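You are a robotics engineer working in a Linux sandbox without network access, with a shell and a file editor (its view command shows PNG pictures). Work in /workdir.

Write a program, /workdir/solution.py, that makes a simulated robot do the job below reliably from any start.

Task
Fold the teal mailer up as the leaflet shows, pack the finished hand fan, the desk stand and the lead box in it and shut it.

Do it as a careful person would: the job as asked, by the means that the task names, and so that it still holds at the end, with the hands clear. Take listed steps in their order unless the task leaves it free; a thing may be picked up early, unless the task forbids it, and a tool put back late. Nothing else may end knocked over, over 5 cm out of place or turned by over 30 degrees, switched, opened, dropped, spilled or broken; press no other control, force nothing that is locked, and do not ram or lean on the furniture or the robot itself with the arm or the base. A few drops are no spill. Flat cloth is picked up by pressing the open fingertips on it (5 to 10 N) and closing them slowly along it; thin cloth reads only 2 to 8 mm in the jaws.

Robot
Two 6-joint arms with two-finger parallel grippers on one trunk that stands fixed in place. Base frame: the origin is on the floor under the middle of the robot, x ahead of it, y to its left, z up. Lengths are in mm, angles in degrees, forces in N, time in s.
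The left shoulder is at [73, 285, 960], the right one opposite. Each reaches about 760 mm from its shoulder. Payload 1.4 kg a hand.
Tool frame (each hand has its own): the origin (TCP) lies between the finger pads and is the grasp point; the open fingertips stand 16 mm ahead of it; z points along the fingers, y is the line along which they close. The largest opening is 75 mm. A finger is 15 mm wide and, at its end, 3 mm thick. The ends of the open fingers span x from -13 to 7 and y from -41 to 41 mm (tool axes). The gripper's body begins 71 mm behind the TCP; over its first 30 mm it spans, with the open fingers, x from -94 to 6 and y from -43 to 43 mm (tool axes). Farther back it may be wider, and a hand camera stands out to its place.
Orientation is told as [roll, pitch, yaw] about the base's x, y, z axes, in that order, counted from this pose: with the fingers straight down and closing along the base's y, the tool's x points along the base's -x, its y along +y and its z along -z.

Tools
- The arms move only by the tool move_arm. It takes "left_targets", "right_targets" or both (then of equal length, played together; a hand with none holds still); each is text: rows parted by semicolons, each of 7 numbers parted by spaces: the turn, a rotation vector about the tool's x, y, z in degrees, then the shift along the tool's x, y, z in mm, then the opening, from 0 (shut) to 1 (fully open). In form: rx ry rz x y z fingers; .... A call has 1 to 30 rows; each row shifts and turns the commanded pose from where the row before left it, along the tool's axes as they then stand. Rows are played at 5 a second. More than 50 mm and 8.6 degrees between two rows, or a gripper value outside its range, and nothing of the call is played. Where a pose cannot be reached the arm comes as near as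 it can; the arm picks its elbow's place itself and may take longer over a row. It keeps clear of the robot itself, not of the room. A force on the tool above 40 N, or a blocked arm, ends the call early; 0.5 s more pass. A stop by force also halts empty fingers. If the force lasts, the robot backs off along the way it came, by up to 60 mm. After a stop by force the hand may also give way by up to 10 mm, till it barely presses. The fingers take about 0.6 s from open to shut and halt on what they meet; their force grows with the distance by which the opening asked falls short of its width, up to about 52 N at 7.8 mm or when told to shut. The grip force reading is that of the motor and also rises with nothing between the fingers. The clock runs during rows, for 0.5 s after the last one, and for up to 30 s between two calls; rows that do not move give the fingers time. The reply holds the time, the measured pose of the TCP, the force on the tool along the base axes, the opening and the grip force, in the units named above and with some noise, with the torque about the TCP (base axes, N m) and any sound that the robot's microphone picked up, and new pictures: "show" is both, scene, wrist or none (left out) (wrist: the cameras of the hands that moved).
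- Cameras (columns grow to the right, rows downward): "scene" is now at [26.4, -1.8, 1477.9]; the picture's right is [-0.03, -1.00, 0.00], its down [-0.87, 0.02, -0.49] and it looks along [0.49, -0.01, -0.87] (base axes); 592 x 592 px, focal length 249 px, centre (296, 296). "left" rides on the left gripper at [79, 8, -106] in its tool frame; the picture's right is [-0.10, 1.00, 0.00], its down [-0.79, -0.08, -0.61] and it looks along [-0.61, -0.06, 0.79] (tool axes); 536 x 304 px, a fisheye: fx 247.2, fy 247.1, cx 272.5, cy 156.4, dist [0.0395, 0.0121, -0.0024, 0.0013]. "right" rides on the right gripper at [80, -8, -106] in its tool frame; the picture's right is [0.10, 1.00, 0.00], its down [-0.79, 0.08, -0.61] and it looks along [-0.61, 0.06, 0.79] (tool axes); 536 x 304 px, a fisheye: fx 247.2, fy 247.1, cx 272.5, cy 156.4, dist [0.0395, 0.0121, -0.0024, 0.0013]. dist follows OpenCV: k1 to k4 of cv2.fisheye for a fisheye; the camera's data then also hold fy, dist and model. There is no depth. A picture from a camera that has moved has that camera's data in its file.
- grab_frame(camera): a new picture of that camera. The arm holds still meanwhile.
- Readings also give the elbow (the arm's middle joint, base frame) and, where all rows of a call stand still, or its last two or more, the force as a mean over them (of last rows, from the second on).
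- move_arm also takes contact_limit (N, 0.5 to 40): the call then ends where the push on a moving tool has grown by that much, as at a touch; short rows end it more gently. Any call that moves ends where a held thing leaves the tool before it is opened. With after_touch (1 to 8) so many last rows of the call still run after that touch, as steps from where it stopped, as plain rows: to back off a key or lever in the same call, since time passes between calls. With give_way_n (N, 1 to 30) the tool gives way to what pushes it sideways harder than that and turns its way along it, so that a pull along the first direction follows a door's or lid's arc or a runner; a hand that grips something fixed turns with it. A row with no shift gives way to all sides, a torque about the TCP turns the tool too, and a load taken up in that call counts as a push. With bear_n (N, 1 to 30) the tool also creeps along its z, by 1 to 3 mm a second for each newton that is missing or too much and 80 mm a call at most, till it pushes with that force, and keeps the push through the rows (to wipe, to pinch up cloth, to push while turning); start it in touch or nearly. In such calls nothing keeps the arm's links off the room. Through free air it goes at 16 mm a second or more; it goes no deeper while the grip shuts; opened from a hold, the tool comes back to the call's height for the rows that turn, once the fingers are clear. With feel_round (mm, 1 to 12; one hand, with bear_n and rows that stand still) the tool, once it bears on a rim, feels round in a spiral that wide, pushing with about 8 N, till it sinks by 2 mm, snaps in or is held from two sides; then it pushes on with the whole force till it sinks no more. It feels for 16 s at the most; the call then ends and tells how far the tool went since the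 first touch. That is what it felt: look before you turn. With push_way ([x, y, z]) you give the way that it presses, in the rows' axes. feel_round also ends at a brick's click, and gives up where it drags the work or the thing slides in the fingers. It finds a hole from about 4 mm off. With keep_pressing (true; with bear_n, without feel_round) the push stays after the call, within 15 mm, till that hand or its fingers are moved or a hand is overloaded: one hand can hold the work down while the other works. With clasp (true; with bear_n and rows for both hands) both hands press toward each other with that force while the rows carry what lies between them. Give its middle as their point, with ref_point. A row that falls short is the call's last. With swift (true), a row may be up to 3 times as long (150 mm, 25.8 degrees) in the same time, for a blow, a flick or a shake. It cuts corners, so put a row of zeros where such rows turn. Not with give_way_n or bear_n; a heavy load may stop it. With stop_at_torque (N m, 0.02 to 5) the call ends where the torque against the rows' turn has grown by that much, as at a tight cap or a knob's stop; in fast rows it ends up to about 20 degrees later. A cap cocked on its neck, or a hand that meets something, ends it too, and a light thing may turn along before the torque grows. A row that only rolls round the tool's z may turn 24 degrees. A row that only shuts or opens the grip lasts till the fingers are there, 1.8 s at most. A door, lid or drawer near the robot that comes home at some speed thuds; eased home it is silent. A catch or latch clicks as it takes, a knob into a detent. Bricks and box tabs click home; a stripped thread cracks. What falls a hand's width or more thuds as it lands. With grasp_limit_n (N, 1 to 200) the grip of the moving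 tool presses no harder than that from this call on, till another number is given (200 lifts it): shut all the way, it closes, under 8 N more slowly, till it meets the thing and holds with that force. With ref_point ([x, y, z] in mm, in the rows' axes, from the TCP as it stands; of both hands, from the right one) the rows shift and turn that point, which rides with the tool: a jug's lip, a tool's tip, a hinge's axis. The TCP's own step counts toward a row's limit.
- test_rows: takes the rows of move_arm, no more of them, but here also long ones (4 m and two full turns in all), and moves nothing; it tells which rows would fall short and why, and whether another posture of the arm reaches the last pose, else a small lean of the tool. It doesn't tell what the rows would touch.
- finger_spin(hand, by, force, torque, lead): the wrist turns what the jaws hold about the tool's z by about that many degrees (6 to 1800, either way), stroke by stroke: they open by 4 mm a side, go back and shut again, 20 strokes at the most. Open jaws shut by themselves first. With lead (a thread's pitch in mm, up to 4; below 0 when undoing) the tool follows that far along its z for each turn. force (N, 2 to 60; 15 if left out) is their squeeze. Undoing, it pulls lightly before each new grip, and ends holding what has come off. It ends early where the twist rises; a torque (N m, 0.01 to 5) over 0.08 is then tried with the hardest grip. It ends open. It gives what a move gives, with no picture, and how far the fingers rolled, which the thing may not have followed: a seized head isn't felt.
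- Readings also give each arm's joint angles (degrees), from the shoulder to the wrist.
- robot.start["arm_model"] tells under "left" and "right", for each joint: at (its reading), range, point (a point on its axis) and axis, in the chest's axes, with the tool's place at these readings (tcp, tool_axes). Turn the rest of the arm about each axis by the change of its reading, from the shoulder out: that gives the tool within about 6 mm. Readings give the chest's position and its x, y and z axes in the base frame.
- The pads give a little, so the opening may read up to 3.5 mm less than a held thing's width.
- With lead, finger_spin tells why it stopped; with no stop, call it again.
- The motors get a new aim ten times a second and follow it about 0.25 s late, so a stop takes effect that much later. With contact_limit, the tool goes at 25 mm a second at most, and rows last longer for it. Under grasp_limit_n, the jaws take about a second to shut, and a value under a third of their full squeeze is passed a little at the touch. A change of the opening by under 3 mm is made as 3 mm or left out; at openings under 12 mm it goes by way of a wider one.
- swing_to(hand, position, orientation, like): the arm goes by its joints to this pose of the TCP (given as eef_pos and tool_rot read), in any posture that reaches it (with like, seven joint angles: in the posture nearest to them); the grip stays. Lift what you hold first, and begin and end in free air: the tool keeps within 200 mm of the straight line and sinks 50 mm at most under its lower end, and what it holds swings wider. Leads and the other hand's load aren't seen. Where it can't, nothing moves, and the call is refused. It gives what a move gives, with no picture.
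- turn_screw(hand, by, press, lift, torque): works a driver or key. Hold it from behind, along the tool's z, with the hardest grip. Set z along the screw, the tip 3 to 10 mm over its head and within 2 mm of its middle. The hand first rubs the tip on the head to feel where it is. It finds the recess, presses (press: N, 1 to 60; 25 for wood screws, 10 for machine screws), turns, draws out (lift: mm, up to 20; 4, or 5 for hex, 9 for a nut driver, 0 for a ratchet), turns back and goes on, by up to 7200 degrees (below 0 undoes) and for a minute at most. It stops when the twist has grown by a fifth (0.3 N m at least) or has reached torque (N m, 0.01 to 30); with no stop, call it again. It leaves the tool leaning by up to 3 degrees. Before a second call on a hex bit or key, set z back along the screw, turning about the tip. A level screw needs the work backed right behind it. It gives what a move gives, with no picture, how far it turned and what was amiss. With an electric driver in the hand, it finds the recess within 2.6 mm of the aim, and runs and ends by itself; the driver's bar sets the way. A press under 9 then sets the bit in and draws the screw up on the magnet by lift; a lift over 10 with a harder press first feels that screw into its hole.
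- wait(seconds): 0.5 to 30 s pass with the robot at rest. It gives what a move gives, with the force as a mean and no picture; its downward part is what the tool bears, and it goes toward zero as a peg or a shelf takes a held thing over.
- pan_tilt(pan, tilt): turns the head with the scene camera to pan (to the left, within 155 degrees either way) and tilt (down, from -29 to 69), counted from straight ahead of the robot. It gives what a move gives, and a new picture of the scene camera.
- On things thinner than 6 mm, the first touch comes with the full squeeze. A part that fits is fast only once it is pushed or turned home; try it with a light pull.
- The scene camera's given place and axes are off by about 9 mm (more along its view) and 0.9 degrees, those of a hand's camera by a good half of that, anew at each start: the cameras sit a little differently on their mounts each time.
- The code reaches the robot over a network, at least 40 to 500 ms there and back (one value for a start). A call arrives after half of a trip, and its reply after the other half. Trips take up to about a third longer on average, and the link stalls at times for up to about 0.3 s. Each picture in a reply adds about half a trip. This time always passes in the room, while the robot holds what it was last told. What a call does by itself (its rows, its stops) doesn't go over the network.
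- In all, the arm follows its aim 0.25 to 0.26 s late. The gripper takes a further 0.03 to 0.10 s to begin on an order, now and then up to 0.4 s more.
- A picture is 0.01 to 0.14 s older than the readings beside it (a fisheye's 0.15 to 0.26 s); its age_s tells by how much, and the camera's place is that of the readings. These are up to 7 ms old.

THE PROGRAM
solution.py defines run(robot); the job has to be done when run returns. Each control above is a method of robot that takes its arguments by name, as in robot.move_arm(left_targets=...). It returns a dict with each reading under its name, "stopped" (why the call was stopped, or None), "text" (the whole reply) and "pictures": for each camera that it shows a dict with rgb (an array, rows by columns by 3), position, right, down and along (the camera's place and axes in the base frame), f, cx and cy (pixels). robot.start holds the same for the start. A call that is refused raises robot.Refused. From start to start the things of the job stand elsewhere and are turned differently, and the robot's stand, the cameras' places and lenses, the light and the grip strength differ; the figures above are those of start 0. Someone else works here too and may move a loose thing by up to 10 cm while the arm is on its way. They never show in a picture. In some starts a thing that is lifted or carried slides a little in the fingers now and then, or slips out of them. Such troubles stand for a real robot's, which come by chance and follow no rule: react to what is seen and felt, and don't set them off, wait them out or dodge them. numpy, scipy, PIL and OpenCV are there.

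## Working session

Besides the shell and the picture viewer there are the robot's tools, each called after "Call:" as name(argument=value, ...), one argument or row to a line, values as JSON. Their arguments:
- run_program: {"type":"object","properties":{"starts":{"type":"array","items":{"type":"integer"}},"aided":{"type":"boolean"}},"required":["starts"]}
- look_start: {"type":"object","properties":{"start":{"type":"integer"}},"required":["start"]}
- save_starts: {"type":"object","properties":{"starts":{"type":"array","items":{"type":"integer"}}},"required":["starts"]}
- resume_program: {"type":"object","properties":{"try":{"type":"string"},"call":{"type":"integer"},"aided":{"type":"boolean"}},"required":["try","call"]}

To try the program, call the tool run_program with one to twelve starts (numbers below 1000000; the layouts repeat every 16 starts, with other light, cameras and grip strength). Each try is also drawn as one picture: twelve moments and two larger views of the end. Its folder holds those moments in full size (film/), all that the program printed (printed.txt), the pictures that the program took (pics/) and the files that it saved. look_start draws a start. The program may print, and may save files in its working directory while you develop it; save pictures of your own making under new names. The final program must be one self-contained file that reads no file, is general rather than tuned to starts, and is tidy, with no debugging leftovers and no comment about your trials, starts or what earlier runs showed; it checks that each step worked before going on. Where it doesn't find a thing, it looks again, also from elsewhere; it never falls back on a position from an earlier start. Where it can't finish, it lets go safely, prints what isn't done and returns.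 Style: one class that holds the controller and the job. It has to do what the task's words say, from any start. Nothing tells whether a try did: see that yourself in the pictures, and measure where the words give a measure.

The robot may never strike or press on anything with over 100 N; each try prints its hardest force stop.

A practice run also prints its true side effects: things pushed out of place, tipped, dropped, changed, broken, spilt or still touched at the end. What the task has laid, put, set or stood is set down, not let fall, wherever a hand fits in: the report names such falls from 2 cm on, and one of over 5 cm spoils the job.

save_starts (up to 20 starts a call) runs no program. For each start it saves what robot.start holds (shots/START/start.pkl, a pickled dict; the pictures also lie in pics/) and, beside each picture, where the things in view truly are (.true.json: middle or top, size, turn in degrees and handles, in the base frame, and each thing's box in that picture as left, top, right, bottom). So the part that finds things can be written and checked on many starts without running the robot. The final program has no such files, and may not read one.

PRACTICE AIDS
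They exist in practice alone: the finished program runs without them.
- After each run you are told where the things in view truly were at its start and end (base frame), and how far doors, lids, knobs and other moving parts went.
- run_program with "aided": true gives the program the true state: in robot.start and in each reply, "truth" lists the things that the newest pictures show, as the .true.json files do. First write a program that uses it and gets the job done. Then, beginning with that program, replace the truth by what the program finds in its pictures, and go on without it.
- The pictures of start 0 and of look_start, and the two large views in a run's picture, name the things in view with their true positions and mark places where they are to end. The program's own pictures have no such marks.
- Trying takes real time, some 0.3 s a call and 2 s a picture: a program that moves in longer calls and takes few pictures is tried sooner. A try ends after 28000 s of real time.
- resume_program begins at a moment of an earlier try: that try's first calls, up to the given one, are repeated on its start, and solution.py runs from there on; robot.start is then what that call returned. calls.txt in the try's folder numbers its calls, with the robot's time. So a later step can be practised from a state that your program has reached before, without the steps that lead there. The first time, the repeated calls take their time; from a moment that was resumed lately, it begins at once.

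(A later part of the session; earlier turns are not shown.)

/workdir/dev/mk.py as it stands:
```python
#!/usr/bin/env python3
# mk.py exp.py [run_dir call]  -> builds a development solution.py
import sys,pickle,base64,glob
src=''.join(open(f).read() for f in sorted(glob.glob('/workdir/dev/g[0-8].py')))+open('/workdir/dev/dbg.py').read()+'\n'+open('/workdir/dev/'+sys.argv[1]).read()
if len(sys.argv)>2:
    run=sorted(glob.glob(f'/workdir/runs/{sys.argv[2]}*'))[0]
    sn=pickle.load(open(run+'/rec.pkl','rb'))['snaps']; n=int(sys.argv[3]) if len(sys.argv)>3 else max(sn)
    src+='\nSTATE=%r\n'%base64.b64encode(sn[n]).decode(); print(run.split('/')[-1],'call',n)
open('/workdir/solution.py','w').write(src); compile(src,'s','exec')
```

```bash
cd /workdir; ls; ls dev; wc -l dev/g*.py dev/dbg.py dev/mk.py; cat dev/g0.py
```

```text
dev
pics
runs
shots
solution.py
start0
view
base.py
cl.py
col.py
ctl.py
dbg.py
e1.py
e10.py
e11.py
e12.py
e13.py
e14.py
e15.py
e16.py
e17.py
e18.py
e19.py
e2.py
e20.py
e21.py
e22.py
e22_ok.py
e3.py
e4.py
e5.py
e6.py
e7.py
e8.py
e9.py
fit0.py
fit1.py
fitf.py
fitk.py
fitk2.py
fitk3.py
fits.pkl
g0.py
g1.py
g2.py
g3.py
g4.py
g5.py
g6.py
geo.py
jq.py
kin.py
layouts.pkl
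lg.sh
mk.py
mk.sh
off.py
old_g2_a.txt
old_g2_b.txt
ov.py
plan.py
sheet.py
sim.py
summ.py
t.py
t2.py
t_ik.py
tips.py
tp.py
tr.py
vis.py
  306 dev/g0.py
  334 dev/g1.py
  169 dev/g2.py
  137 dev/g3.py
  113 dev/g4.py
   67 dev/g5.py
   49 dev/g6.py
   16 dev/geo.py
   70 dev/dbg.py
    9 dev/mk.py
 1270 total
"""Fold the teal mailer, pack the fan, the desk stand and the lead box in it, and shut it.

Lengths are in mm and angles in degrees.  The box frame has its origin on the table under the
middle of the mailer's floor, x toward the lid, y to the left and z up.
"""
import itertools
import math
import re

import cv2
import numpy as np
from scipy.ndimage import map_coordinates
from scipy.spatial.transform import Rotation

HANDS = ('left', 'right')
SIDE = {'left': 1, 'right': -1}
OTHER = {'left': 'right', 'right': 'left'}
X, Y, Z = np.eye(3)
TIP, OUTER_TIP = (0, 0, 16), (0, 37.5, 16)                   # spots of the left tool
DOWN = np.diag([-1.0, 1.0, -1.0])
TABLE = 740.0
CARD = 3.0
FRONT_CREASE = np.array([-64, 0, 1.5])

JOINT_RANGE = np.array([[-148, 173], [-88, 118], [2, 175], [-88, 88], [2, 178], [-118, 118]], float)
STIFFNESS = np.radians([75, 75, 75, 14, 12, 10])            # N m per degree
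FRICTION = np.array([[0.27, 0.2, 0.15, 1.1, 0.75, 0.9],      # degrees that a moving joint trails,
                     [0, 0.26, 0.32, 1.0, 0, 0]])           # and how that grows with its load

# One half of the flat blank's outline, from the thumb notch round to the middle of the tuck flap.
OUTLINE = [(-128.3, 10), (-128.3, 109.8), (-125.8, 109.8), (-125.8, 144), (-112, 170), (-70, 170),
           (-65.5, 170), (-65.5, 179.5), (-61.5, 179.5), (-59, 249), (59, 249), (61.5, 179.5),
           (65.5, 179.5), (65.5, 170), (70, 170), (112, 170), (125.8, 144), (125.8, 109.8),
           (129, 109.8), (129, 101.7), (133, 101.7), (137.5, 116), (147, 131), (165, 147.5),
           (185, 158), (228, 158), (249, 101.7), (253.7, 101.7), (253.7, 98), (297, 98), (308, 93),
           (312, 83), (312, 0)]
BLANK = np.array(OUTLINE + [(x, -y) for x, y in OUTLINE[-2::-1]], float)

FAN, STAND, LEAD_BOX = 'hand fan', 'desk stand', 'lead box'
TAKER = {FAN: 'left', STAND: 'right', LEAD_BOX: 'right'}
WIDTH = {FAN: 42, STAND: 36, LEAD_BOX: 36}                   # where they are held
SQUEEZE = {FAN: 35, STAND: 18, LEAD_BOX: 18}

CELL = 4.0                                                   # of the maps of the table
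GROUND = np.stack(np.broadcast_arrays(np.arange(-60, 980, CELL)[:, None], np.arange(-700, 700, CELL), TABLE), -1)


class Failed(Exception):
    """A step of the job could not be done."""


def vec(*values):
    return np.array(values, float)


def unit(v):
    return np.asarray(v, float) / np.linalg.norm(v)


def turn(axis, degrees):
    return Rotation.from_rotvec(unit(axis) * math.radians(degrees)).as_matrix()


def from_rotvec(degrees):
    return Rotation.from_rotvec(np.radians(degrees)).as_matrix()


def to_rotvec(matrix):
    return np.degrees(Rotation.from_matrix(matrix).as_rotvec())


def sind(degrees):
    return math.sin(math.radians(degrees))


def cosd(degrees):
    return math.cos(math.radians(degrees))


def slant(tilt, toward=0.0):
    """The lean of a hand that is tilted outward and then swung round toward the robot."""
    return tilt * cosd(toward), tilt * sind(toward), -toward


def leaning(out, near=0.0, yaw=0.0):
    """The left tool's axes when it leans outward and toward the robot, with its camera turned outward."""
    return from_rotvec(vec(-out, -near, 0)) @ turn(Z, -yaw) @ DOWN


def forward(hand, q):
    """The TCP's place and axes at these six joint angles, and the Jacobian there (m, rad)."""
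    s = SIDE[hand]
    points = np.array([[60, 0, 960], [80, 0, 960], [80, 0, 1224], [325, 0, 1284], [399, 0, 1284],
                       [399, 0, 1284]], float) + 300 * s * Y
    axes = np.array([-s * Z, Y, Y, Y, s * Z, -s * X])
    turns = from_rotvec(axes * (q - vec(0, 0, 90, 0, 90, 0))[:, None])
    R, p = np.eye(3), np.zeros(3)
    for i in range(6):
        shift = points[i] - turns[i] @ points[i]
        points[i], axes[i] = R @ points[i] + p, R @ axes[i]
        p, R = R @ shift + p, R @ turns[i]
    p = R @ vec(565.3, 300 * s, 1240) + p
    return p, R @ np.column_stack([-Z, Y, X]), np.vstack([np.cross(axes, p - points).T / 1000, axes.T])


def inverse(hand, p, R):
    """The six joint angles for a pose of the TCP, or None where it is out of reach."""
    s = SIDE[hand]
    wrist = p - 166.3 * R[:, 2] - 44 * R[:, 0] - vec(60, 300 * s, 960)
    yaw = math.atan2(wrist[1], wrist[0])
    ahead, across = vec(math.cos(yaw), math.sin(yaw), 0), vec(-math.sin(yaw), math.cos(yaw), 0)
    pitch = math.atan2(-R[2, 2], R[:, 2] @ ahead)
    link = ahead * math.cos(pitch) - Z * math.sin(pitch)
    reach, height = (wrist - 74 * link) @ ahead - 20, (wrist - 74 * link)[2]
    upper, fore, span = 264.0, math.hypot(245, 60), math.hypot(reach, height)
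    if not upper - fore < span < upper + fore:
        return None
    lift = math.atan2(height, reach) + math.acos((upper ** 2 + span ** 2 - fore ** 2) / (2 * upper * span))
    slope = math.atan2(height - upper * math.sin(lift), reach - upper * math.cos(lift)) - math.atan2(60, 245)
    level = np.cross(across, link)
    roll = math.atan2(R[:, 0] @ np.cross(R[:, 2], level), R[:, 0] @ level)
    swing = math.asin(np.clip(R[:, 2] @ across, -1, 1))
    bend = (pitch + slope + math.pi) % (2 * math.pi) - math.pi
    return np.degrees([-s * yaw, math.pi / 2 - lift, lift - slope, bend, math.pi / 2 + s * swing, -s * roll])


def slack(hand, p, R):
    """How many degrees the nearest joint is from the end of its range at a pose."""
    q = inverse(hand, p, R)
    if q is None:
        return -99.0
    return float(min((q - JOINT_RANGE[:, 0]).min(), (JOINT_RANGE[:, 1] - q).min(), q[2] - 22))


def within_reach(hand, p, R):
    """This pose, or the nearest one that the arm reaches by leaning the tool about its fingertips."""
    across = np.cross(Z, p - vec(60, 300 * SIDE[hand], 0))
    for lean in sorted(range(-40, 41, 2), key=abs):
        leaned = turn(across, lean) @ R
        place = p + 16 * (R - leaned)[:, 2]
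        if slack(hand, place, leaned) > 3:
            return place, leaned
    raise Failed(f'the {hand} hand cannot reach {np.round(p)}')


def project(picture, place, axes, points):
    """Pixels of points for a camera at this place, with these axes (right, down, along)."""
    d = (points - place) @ axes
    if 'dist' not in picture:
        return d[..., :2] / np.maximum(d[..., 2:], 1.0) * picture['f'] + vec(picture['cx'], picture['cy'])
    r = np.hypot(d[..., 0], d[..., 1]) + 1e-9
    t = np.arctan2(r, d[..., 2])
    bent = t * np.polyval([*picture['dist'][::-1], 1], np.minimum(t, 1.5) ** 2)
    return d[..., :2] * (bent / r)[..., None] * vec(picture['f'], picture['fy']) + vec(picture['cx'], picture['cy'])


def sample(image, pixels):
    return map_coordinates(image, [pixels[..., 1] - 0.5, pixels[..., 0] - 0.5], order=1, cval=np.nan)


def colours(picture):
    """How teal, how bright and how blue each pixel is."""
    r, g, b = np.moveaxis(cv2.GaussianBlur(picture['rgb'].astype(np.float32), (0, 0), 0.7), -1, 0)
    return (g - r) / (g + r + 20), (r + g + b) / 3, (b - g) / (b + g + 20)


def camera_axes(picture):
    u, _, v = np.linalg.svd(np.column_stack([picture['right'], picture['down'], picture['along']]))
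    return u @ v


def along_polygon(corners, spacing):
    """Points along a polygon's longer sides, and the sides' directions there."""
    points, ways = [], []
    for a, b in zip(corners[:-1], corners[1:]):
        count = int(np.linalg.norm(b - a) / spacing - 0.4)
        points += [a + (b - a) * (i + 0.5) / count for i in range(count)]
        ways += [unit(b - a)] * max(count, 0)
    return np.array(points), np.array(ways)


def prism(outline, low=0.0, high=CARD):
    return np.array([(x, y, z) for z in (low, high) for x, y in outline], float)


def block(x0, x1, y0, y1, low=0.0, high=CARD):
    return prism([(x0, y0), (x1, y0), (x1, y1), (x0, y1)], low, high)


def panel_list():
    """Each panel's name, the panel that it hangs on, a point of its crease, the crease's axis and its shape."""
    flap = [(253.7, 98), (297, 98), (308, 93), (312, 83)]
    ear = prism([(67, 109.8), (125.8, 109.8), (125.8, 144), (112, 170), (67, 170)])
    wing = prism([(133, 101.7), (137.5, 116), (147, 131), (165, 147.5), (185, 158), (228, 158), (249, 101.7)])
    panels = [('floor', None, (64, 0), Y, block(-64, 64, -113.3, 113.3)),
              ('front', 'floor', (-64, 0), Y, block(-128.3, -64, -109.8, 109.8)),
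              ('back', 'floor', (64, 0), -Y, block(64, 129, -109.8, 109.8)),
              ('lid', 'back', (129, 0), -Y, block(129, 253.7, -101.7, 101.7)),
              ('flap', 'lid', (253.7, 0), -Y, prism(flap + [(x, -y) for x, y in flap[::-1]]))]
    for hand, s in SIDE.items():
        panels += [(f'{hand}_{name}', parent, (0, s * y), s * X, shape * (1, s, 1)) for name, parent, y, shape in (
            ('front_ear', 'front', 109.8, ear * (-1, 1, 1)), ('back_ear', 'back', 109.8, ear),
            ('outer', 'floor', 113.3, block(-65.5, 65.5, 113.3, 178.3)),
            ('top', hand + '_outer', 178.3, block(-61.5, 61.5, 178.3, 185)),
            ('inner', hand + '_top', 185, block(-60, 60, 185, 249)), ('wing', 'lid', 101.7, wing))]
    return panels


PANELS = panel_list()

# The things as convex solids; the fan's x points to the end of its handle.
SHAPES = {FAN: [prism([(35 * cosd(a) - 52.5, 35 * sind(a)) for a in range(0, 360, 30)], 0, 44)]
          + [block(x, x + 36, -21, 21, 0, 28) for x in (-20.5, 15.5, 51.5)],
          STAND: [block(-34, 34, -19, 19), block(-25, 25, -18, 18, 0, 26)],
          LEAD_BOX: [block(-37.5, 37.5, -18, 18, 0, 22)]}


def folded(angles):
    """The mailer's panels in the box frame; the floor's angle tips it about the back wall's crease."""
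    frames, solids = {None: (np.zeros(3), np.eye(3))}, []
    turns = from_rotvec([axis * angles.get(name, 0.0) for name, _, _, axis, _ in PANELS])
    for (name, parent, crease, _, shape), T in zip(PANELS, turns):
        (p, R), crease = frames[parent], vec(*crease, CARD / 2)
        p, R = frames[name] = p + R @ (crease - T @ crease), R @ T
        solids.append(shape @ R.T + p)
    return solids


def placed(solids, place, axes):
    return [solid @ axes.T + place for solid in solids]


def paint(outlines, shape):
    """A mask of the convex hulls of these sets of (column, row) points."""
    mask = np.zeros(shape, np.uint8)
    for outline in outlines:
        points = np.round((np.clip(outline, -3000, 3000) - 0.5) * 16).astype(np.int32)
        cv2.fillConvexPoly(mask, cv2.convexHull(points), 1, shift=4)
    return mask


def grown(mask, cells):
    """A mask widened by so many cells, or narrowed where that is below zero."""
    disc = cv2.getStructuringElement(cv2.MORPH_ELLIPSE, (2 * abs(round(cells)) + 1,) * 2)
    return (cv2.dilate if cells > 0 else cv2.erode)(mask.astype(np.uint8), disc) > 0


def footprint(solids):
    """The cells of the table's map that lie under these solids."""
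    return paint([(solid - GROUND[0, 0])[:, 1::-1] / CELL + 0.5 for solid in solids], GROUND.shape[:2]) > 0


def stencil(solids, yaw):
    """The footprint of solids round the origin, as a kernel for the table's map."""
    half = int(max(np.abs(solid[:, :2]).max() for solid in solids) * 1.42 / CELL) + 6
    outlines = [solid[:, 1::-1] / CELL + half + 0.5 for solid in placed(solids, 0, turn(Z, yaw))]
    return paint(outlines, (2 * half + 1,) * 2).astype(np.float32)


def best_match(ground, solids, yaws):
    """The score, place and yaw at which solids best cover what is marked on a map, and nothing round it is."""
    best = (-1.0,)
    for yaw in yaws:
        shape = stencil(solids, yaw)
        score = cv2.filter2D(ground.astype(np.float32), -1, (1.5 * shape - 0.5 * grown(shape, 4)) / shape.sum(),
                             borderType=cv2.BORDER_CONSTANT)
        best = max(best, (score.max(), score.argmax(), yaw))
    return best[0], GROUND.reshape(-1, 3)[best[1]].copy(), float(best[2])


def fit_shape(picture, colour, solids, guess, spread, ignore=None):
    """The parameters at which solids(parameters) cover what has this colour in a picture.

    Also gives the share of the shape that shows in that colour, and the share that is belied.
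    """
    fine, coarse = (3, 1) if picture['name'] == 'scene' else (1, 2)
    share, known = picture[colour]
    pixels = project(picture, *picture['view'], np.vstack(solids(guess)))
    size = np.array(known.shape[::-1])
    low = np.clip(pixels.min(0) - 28 * coarse, 0, size - 8).astype(int)
    count = np.maximum((np.minimum(pixels.max(0) + 28 * coarse, size) - low) // coarse, 4).astype(int)
    window = np.s_[low[1]:low[1] + count[1] * coarse, low[0]:low[0] + count[0] * coarse]

    def shrunk(image):
        return cv2.resize(image.astype(np.float32), tuple(count), interpolation=cv2.INTER_AREA)

    def drawn(x):
        parts = solids(x)
        points = (project(picture, *picture['view'], np.vstack(parts)) - low) * fine
        return shrunk(paint(np.split(points, np.cumsum([len(p) for p in parts[:-1]])), count[::-1] * coarse * fine))

    share, known = shrunk(share[window]), shrunk((known if ignore is None else known & ~ignore)[window])
    x = guess
    for blur in (8, 8, 6, 6, 4, 4, 3, 2, 1.5, 1, 1):
        def misses(image):
            return cv2.GaussianBlur(image * known, (0, 0), blur)[::int(blur), ::int(blur)].ravel() * int(blur)

        now, steps = drawn(x), np.diag(spread * (0.06 + 0.03 * blur))
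        slope = np.array([misses(drawn(x + step) - drawn(x - step)) for step in steps]) / (0.12 + 0.06 * blur)
        change = np.linalg.solve(slope @ slope.T + 2 * np.eye(len(x)), slope @ misses(share - now) + 2 * (guess - x) / spread)
        x = x + spread * change / max(1.0, np.abs(change).max())
    now = drawn(x)
    near = grown(now > 0.5, 6)
    return x, (now * known * share).sum() / (now.sum() + 1), (np.abs(now - share) * known)[near].sum() / (now.sum() + 1)
```

```bash
cd /workdir; cat dev/g1.py
```

```text
class MailerJob:
    carried = None

    def __init__(self, robot):
        self.robot = robot
        self.reading = robot.start
        self.command = {hand: self.read_pose(hand) for hand in HANDS}
        self.goal = dict(self.command)
        self.opening = {hand: min(1.0, self.reading[hand + '_opening'] / 75) for hand in HANDS}
        self.heading = {hand: np.zeros(6) for hand in HANDS}
        self.push = {hand: np.zeros(3) for hand in HANDS}
        self.trim = {hand: np.zeros(6) for hand in HANDS}
        self.error = {hand: np.zeros(24) for hand in HANDS}
        self.origin, self.yaw = vec(350, 0, TABLE), 0.0
        self.head = self.held = None

    # ------------------------------------------------------------------ the arms

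    def call(self, control, **arguments):
        reply = getattr(self.robot, control)(**arguments)
        if 'left_eef_pos' in reply:
            self.reading = reply
        return reply

    def read_pose(self, hand):
        angles = Rotation.from_euler('xyz', self.reading[hand + '_tool_rot'], degrees=True)
        return vec(*self.reading[hand + '_eef_pos']), angles.as_matrix() @ DOWN

    def read_joints(self, hand):
        q = inverse(hand, *self.read_pose(hand))
        return np.delete(vec(*self.reading[hand + '_joint angles']), 2) if q is None else q

    @staticmethod
    def weight_torque(hand, q):
        """The torque that a kilogram at the hand's middle puts on each joint."""
        _, R, J = forward(hand, q)
        return -9.81 * (J[2] + np.cross(J[3:].T, R @ vec(-0.04, 0, -0.11))[:, 2])

    def trail(self, hand, q):
        """By how much friction holds each joint back from its command."""
        return (FRICTION[0] + FRICTION[1] * np.abs(self.weight_torque(hand, q))) * self.heading[hand]

    def misreading(self, hand, q):
        """By how much the joints truly stand off their readings: an offset and a sag."""
        return self.error[hand][:6] + self.error[hand][6:12] * self.weight_torque(hand, q)

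    def pose(self, hand):
        """Where the TCP truly is."""
        q = self.read_joints(hand)
        return forward(hand, q + self.misreading(hand, q))[:2]

    def joints_for(self, hand, p, R):
        """The readings at which the TCP truly has this pose."""
        q = inverse(hand, *within_reach(hand, p, R))
        return q - self.misreading(hand, q - self.misreading(hand, q))

    def swing(self, hand, p, R):
        """Go to a pose through free air, which also makes the commanded pose known."""
        q = self.joints_for(hand, p, R)
        self.heading[hand] = np.sign(q - self.read_joints(hand))
        self.command[hand] = forward(hand, q + self.trail(hand, q))[:2]
        angles = Rotation.from_matrix(self.command[hand][1] @ DOWN).as_euler('xyz', degrees=True)
        self.call('swing_to', hand=hand, position=self.command[hand][0].tolist(), orientation=angles.tolist(),
                  like=np.insert(q, 2, 0).tolist())
        self.goal[hand], self.push[hand], self.trim[hand] = (p, R), np.zeros(3), np.zeros(6)

    def move(self, left=None, right=None, step=25.0, show=None, **options):
        """Take one hand or both through waypoints (place, axes, opening, force on the work).

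        What a waypoint leaves out stays as it is.  Each joint is led by what friction and the
        force will hold it back.
        """
        ways = {}
        for hand, way in (('left', left), ('right', right)):
            if way is not None:
                ways[hand] = [(*self.goal[hand], self.opening[hand], self.push[hand])]
                for point in way:
                    point = (*point, None, None, None, None)[:4]
                    ways[hand].append(tuple(old if new is None else new for old, new in zip(ways[hand][-1], point)))
        rows = {hand: [] for hand in ways}
        for i in range(1, max(map(len, ways.values()))):
            legs = {hand: (way[min(i, len(way)) - 1], way[min(i, len(way) - 1)]) for hand, way in ways.items()}
            count = max(max((np.linalg.norm(b[0] - a[0]) + 2.5 * np.linalg.norm(b[3] - a[3])) / step,
                            np.linalg.norm(to_rotvec(a[1].T @ b[1])) / 6.5, 1) for a, b in legs.values())
            for hand, (a, b) in legs.items():
                spin = to_rotvec(a[1].T @ b[1])
                rows[hand] += [(a[0] + t * (b[0] - a[0]), a[1] @ from_rotvec(t * spin), b[2], a[3] + t * (b[3] - a[3]))
                               for t in np.linspace(0, 1, math.ceil(count - 1e-6) + 1)[1:]]
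        total, first = len(next(iter(rows.values()))), 0
        while first < total:
            aims = {hand: [self.aim(hand, *row) for row in rows[hand][first:first + 24]] for hand in ways}
            reply, played = self.play(aims, **options, **({'show': show} if show and first + 24 >= total else {}))
            if reply['stopped'] and (self.carried or 'left the tool' not in reply['stopped']):
                break
            first += played
        return reply

    def aim(self, hand, p, R, opening, push):
        """The pose to command so that the hand comes to (p, R) and pushes with this force."""
        q = self.joints_for(hand, p, R)
        arm = forward(hand, q)[2].T @ np.vstack([np.eye(3), np.cross(R[:, 2] * 0.016, np.eye(3)).T])
        change = q - self.joints_for(hand, *self.goal[hand])
        self.heading[hand] = np.clip(self.heading[hand] + change / 0.15, -1, 1)
        self.goal[hand], self.opening[hand], self.push[hand] = (p, R), opening, push
        q = q + self.trail(hand, q) + arm @ push / STIFFNESS + self.trim[hand]
        return (*forward(hand, np.clip(q, JOINT_RANGE[:, 0] + 1, JOINT_RANGE[:, 1] - 1))[:2], opening)

    def play(self, aims, **options):
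        """Send commanded poses as rows, halving those that are too long; also tells how many were played."""
        texts, numbers = {hand: [] for hand in aims}, []
        for i in range(len(next(iter(aims.values())))):
            parts = max(max(np.linalg.norm(aims[hand][i][0] - self.command[hand][0]) / 48,
                            np.linalg.norm(to_rotvec(self.command[hand][1].T @ aims[hand][i][1])) / 8.4, 1)
                        for hand in aims)
            parts = math.ceil(parts)
            numbers += [i] * parts
            for hand in aims:
                (p0, R0), (p1, R1, opening) = self.command[hand], aims[hand][i]
                spin = to_rotvec(R0.T @ R1) / parts
                for k in range(parts):
                    shift = (R0 @ from_rotvec(spin * k)).T @ (p1 - p0) / parts
                    texts[hand].append(' '.join(f'{v:.3f}' for v in (*spin, *shift, opening)))
                self.command[hand] = (p1, R1)
        for first in range(0, len(numbers), 30):
            reply = self.call('move_arm', **{h + '_targets': '; '.join(texts[h][first:first + 30]) for h in aims},
                              **options)
            if reply['stopped'] or 'short' in reply['text']:
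                for h in aims:
                    self.command[h], self.goal[h] = self.read_pose(h), self.pose(h)
                    self.push[h], self.trim[h], self.heading[h] = np.zeros(3), np.zeros(6), np.zeros(6)
                row = re.search(r'in row (\d+)', reply['text'])
                played = numbers[min(first + int(row[1]), len(numbers)) - 1] if row else numbers[-1]
                return dict(reply, stopped=reply['stopped'] or 'fell short'), max(played, 1)
        return reply, numbers[-1] + 1

    def settle(self, *hands, within=1.5, tries=3):
        """Take out what is left of the joints' lag while the hands are in free air."""
        for _ in range(tries):
            late = [h for h in hands if np.linalg.norm(self.pose(h)[0] - self.goal[h][0]) > within]
            if not late:
                return
            for hand in late:
                lag = self.joints_for(hand, *self.goal[hand]) - self.read_joints(hand)
                far = np.abs(lag) > vec(0.08, 0.08, 0.1, 0.2, 0.2, 0.4)
                onward = far & (lag * self.heading[hand] > 0.9 * np.abs(lag))
                self.trim[hand] = np.clip(self.trim[hand] + np.where(onward, lag, 0), -2, 2)
                self.heading[hand] = np.where(far, np.sign(lag), self.heading[hand])
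            self.move(**{hand: [()] for hand in late})

    # ------------------------------------------------------------------ frames

    def axes(self):
        return turn(Z, self.yaw)

    def to_base(self, point):
        return self.origin + np.asarray(point, float) @ self.axes().T

    def to_box(self, point):
        return (point - self.origin) @ self.axes()

    def at(self, point, R, opening=None, push=(0, 0, 0), spot=(0, 0, 16)):
        """The waypoint that puts a spot of the tool at a point of the box frame."""
        R = self.axes() @ R
        return self.to_base(point) - R @ vec(*spot), R, opening, self.axes() @ vec(*push)

    def where(self, hand, spot=(0, 0, 16)):
        p, R = self.pose(hand)
        return self.to_box(p + R @ vec(*spot))

    # ------------------------------------------------------------------ the cameras

    def shot(self, camera, reply=None):
        """A picture, with the camera's calibrated place and axes added to it."""
        reply = reply or self.call('grab_frame', camera=camera)
        picture = dict(reply['pictures'][camera], name=camera)
        picture['teal'], picture['bright'], picture['blue'] = colours(picture)
        place, axes = vec(*picture['position']), camera_axes(picture)
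        if camera == 'scene':
            picture['view'] = self.head or (place, axes)
        else:
            p, R = self.read_pose(camera)
            picture['joints'], picture['mount'] = self.read_joints(camera), (R.T @ (place - p), R.T @ axes)
            picture['view'] = self.hand_view(picture, self.error[camera])
        return picture

    def hand_view(self, picture, error):
        hand, q = picture['name'], picture['joints']
        p, R, _ = forward(hand, q + error[:6] + error[6:12] * self.weight_torque(hand, q))
        return p + R @ (picture['mount'][0] + error[12:15]), R @ from_rotvec(error[15:18]) @ picture['mount'][1]

    def find_blank(self, picture):
        """Place the flat blank by laying its shape over the teal on the table."""
        cell = 4.0
        xs, ys = np.arange(-60, 980, cell), np.arange(-640, 640, cell)
        ground = np.stack(np.broadcast_arrays(xs[:, None], ys[None], TABLE), -1)
        teal = ((picture['teal'] > 0.12) & (picture['blue'] < 0.09)).astype(np.float32)
        teal = np.nan_to_num(sample(teal, project(picture, *picture['view'], ground)))
        best = (0.0,)
        for yaw in range(-70, 71, 2):
            shape = np.zeros((190, 190), np.float32)
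            corners = (BLANK @ turn(Z, yaw)[:2, :2].T / cell + 95)[:, ::-1]
            cv2.fillPoly(shape, [np.round(corners * 16).astype(np.int32)], 1, shift=4)
            shape = (2 * shape - cv2.dilate(shape, np.ones((9, 9)))) / shape.sum()
            score = cv2.filter2D(teal, -1, shape, borderType=cv2.BORDER_CONSTANT)
            i, j = np.unravel_index(score.argmax(), score.shape)
            best = max(best, (score[i, j], xs[i], ys[j], yaw))
        if best[0] < 0.7:
            return False
        self.origin, self.yaw = vec(best[1], best[2], TABLE), float(best[3])
        return True

    def fit_blank(self, picture):
        """The camera's place and axes in the box frame, from the flat blank's outline.

        Also gives the weight matrix of that estimate; None where too little of the outline shows.
        """
        points, ways = along_polygon(np.c_[BLANK, np.full(len(BLANK), CARD)], 6)
        outward = np.cross(Z, ways)
        place, axes = self.to_box(picture['view'][0]), self.axes().T @ picture['view'][1]
        spread = vec(20, 20, 20, 5, 5, 5) if picture['name'] != 'scene' else vec(15, 15, 15, 2, 2, 2)

        def pixels(x, p):
            return project(picture, place + x[:3], from_rotvec(x[3:]) @ axes, p)

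        x = np.zeros(6)
        for reach in (30, 25, 20, 12, 8, 5, 4, 3) if picture['name'] != 'scene' else (8, 5, 3, 3):
            uv = pixels(x, points)
            normal = (pixels(x, points + ways) - uv)[:, ::-1] * vec(1, -1)
            normal /= np.linalg.norm(normal, axis=1)[:, None]
            normal *= np.sign(np.sum(normal * (pixels(x, points + outward) - uv), 1))[:, None]
            s = np.arange(-reach - 3, reach + 3.1, 0.5)
            line = uv[:, None] + s[None, :, None] * normal[:, None]
            teal, bright = sample(picture['teal'], line), sample(picture['bright'], line)
            border = (teal[:, :-12] > 0.13) & (teal[:, 12:] < 0.04) & (bright[:, 12:] > 0.9 * bright[:, :-12])
            drop = np.nan_to_num(np.where(border, teal[:, 4:-8] - teal[:, 8:-4], 0))
            drop *= np.exp(-0.5 * (s[6:-6] / reach) ** 2)
            good = drop.max(1) > 0.03
            if good.sum() < 40:
                return None
            first = drop.argmax(1)[good]
            across = np.take_along_axis(teal[good], first[:, None] + np.arange(13), 1)
            share = np.clip((across - across[:, -1:]) / (across[:, :1] - across[:, -1:]), 0, 1).sum(1)
            found = uv[good] + (s[first] + 0.5 * share - 0.25)[:, None] * normal[good]
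            prior = (reach / 3 / spread) ** 2
            for _ in range(4):
                miss = np.array([np.sum((pixels(x + 0.01 * d, points[good]) - found) * normal[good], 1)
                                 for d in np.vstack([np.zeros(6), np.eye(6)])])
                slope, weight = (miss[1:] - miss[0]) / 0.01, 1 / (1 + (4 * miss[0] / reach) ** 2)
                information = (slope * weight) @ slope.T + np.diag(prior)
                x = x - np.linalg.solve(information, slope @ (weight * miss[0]) + prior * x)
        if np.median(np.abs(miss[0])) > 0.8:
            return None
        return place + x[:3], from_rotvec(x[3:]) @ axes, information

    @staticmethod
    def find_fingertips(pictures):
        """The pixels of the two open fingertips: the ends of what is dark in all of the pictures."""
        green = np.percentile([p['rgb'][..., 1] for p in pictures], 70, axis=0).astype(np.float32)
        green = cv2.resize(cv2.GaussianBlur(green, (0, 0), 0.6), None, fx=4, fy=4, interpolation=cv2.INTER_CUBIC)
        tips = []
        for sign in (-1, 1):
            u, v = np.round(4 * project(pictures[0], *pictures[0]['mount'], vec(7, 39 * sign, 16))).astype(int)
            window = green[v - 100:v + 200, u - 130:u + 130]
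            dark = window < (np.percentile(window, 3) + np.percentile(window, 65)) / 2
            _, labels = cv2.connectedComponents(dark.astype(np.uint8))
            finger = np.bincount(labels[-1][labels[-1] > 0], minlength=1).argmax()
            rows, columns = np.nonzero((labels == finger) & dark)
            if not len(rows) or rows.min() == 0:
                return None
            tips.append(vec(columns[rows < rows.min() + 6].mean() + 0.5 + u - 130, rows.min() + v - 100) / 4)
        return np.array(tips)

    def solve_calibration(self, sights, tips):
        """Fit both arms' misreadings, their cameras' mounts and the blank's place to the sights."""
        spread = np.r_[1, 2.5, 2.5, 3, 1.5, 2, 0.01, 0.6, 0.5, 0.6, 0.6, 0.1, 4, 4, 5, 0.4, 0.4, 0.4]
        usual = np.r_[np.zeros(6), 0, 0.3, 0, 0.9, 0.6, 0, np.zeros(6)]
        loose = np.diag(vec(1.0, 1.0, 1.0, 0.2, 0.2, 0.2) ** 2)
        weights = [np.linalg.cholesky(np.linalg.inv(np.linalg.inv(fit[2]) + loose)).T for _, fit in sights]

        def misses(x):
            errors = {'left': x[:18], 'right': x[18:36]}
            origin, axes = vec(x[36], x[37], TABLE), turn(Z, x[38])
            out = [(errors[hand] - usual) / spread for hand in HANDS]
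            for (picture, fit), weight in zip(sights, weights):
                hand = picture['name']
                place, view = picture['view'] if hand == 'scene' else self.hand_view(picture, errors[hand])
                miss = np.r_[(place - origin) @ axes - fit[0], to_rotvec(axes.T @ view @ fit[1].T)]
                out.append(miss / vec(7, 7, 8, 0.7, 0.7, 0.7) if hand == 'scene' else weight @ miss)
            for hand in HANDS:
                picture = next(p for p, _ in sights if p['name'] == hand)
                place, view = picture['mount'][0] + errors[hand][12:15], from_rotvec(errors[hand][15:18])
                seen = project(picture, place, view @ picture['mount'][1], np.array([[7, -39, 16], [7, 39, 16]]))
                out.append((seen - tips[hand]).ravel() / 0.5)
            return np.concatenate(out)

        x = np.r_[self.error['left'][:18], self.error['right'][:18], self.origin[:2], self.yaw]
        for _ in range(3):
            miss = misses(x)
            slope = np.array([misses(x + 0.01 * d) - miss for d in np.eye(len(x))]) / 0.01
            x = x - np.linalg.solve(slope @ slope.T, slope @ miss)
        self.error = {'left': x[:18], 'right': x[18:36]}
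        self.origin, self.yaw = vec(x[36], x[37], TABLE), x[38]
        return misses(x)[36:]

    def park(self, *hands):
        self.move(**{hand: [(vec(240, 430 * SIDE[hand], 960), DOWN, 1.0, np.zeros(3))] for hand in hands}, step=45)

    def calibrate(self):
        """Find the blank and use it as the target that calibrates the arms and all three cameras."""
        for hand in HANDS:
            self.swing(hand, vec(240, 430 * SIDE[hand], 960), DOWN)
        scene = self.shot('scene', self.call('pan_tilt', pan=0, tilt=58))
        if not self.find_blank(scene):
            raise Failed('the mailer was not found')
        sights, tips = [(scene, self.fit_blank(scene))], {}
        views = [((-10, 150, 90), 10, 0, 0), ((20, 120, 60), 45, 30, 0), ((60, 130, 90), 85, 0, 25),
                 ((150, 60, 70), 30, 0, -25), ((40, 10, 100), 50, -20, 10), ((0, 190, 50), 0, 35, -10)]
        for hand in HANDS:
            s, pictures = SIDE[hand], []
            for (x, y, z), yaw, inward, ahead in views:
                R = turn(X, -s * inward) @ turn(Y, -ahead) @ turn(Z, -s * yaw) @ DOWN
                point = self.to_base((x, s * y, z)) - 16 * R[:, 2]
                if slack(hand, point, R) > 8:
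                    self.move(**{hand: [(point, R, 1.0), ()]}, step=45)
                    pictures.append(self.shot(hand))
            self.park(hand)
            tips[hand] = self.find_fingertips(pictures)
            sights += [(p, fit) for p in pictures for fit in [self.fit_blank(p)] if fit]
        miss = self.solve_calibration(sights, tips)
        self.head = self.to_base(sights[0][1][0]), self.axes() @ sights[0][1][1]
        self.goal = {hand: self.pose(hand) for hand in HANDS}
        self.debug('calibrated', len(sights), np.round(np.std(miss), 2), np.round(np.abs(miss).max(), 2), self.origin, self.yaw)
```

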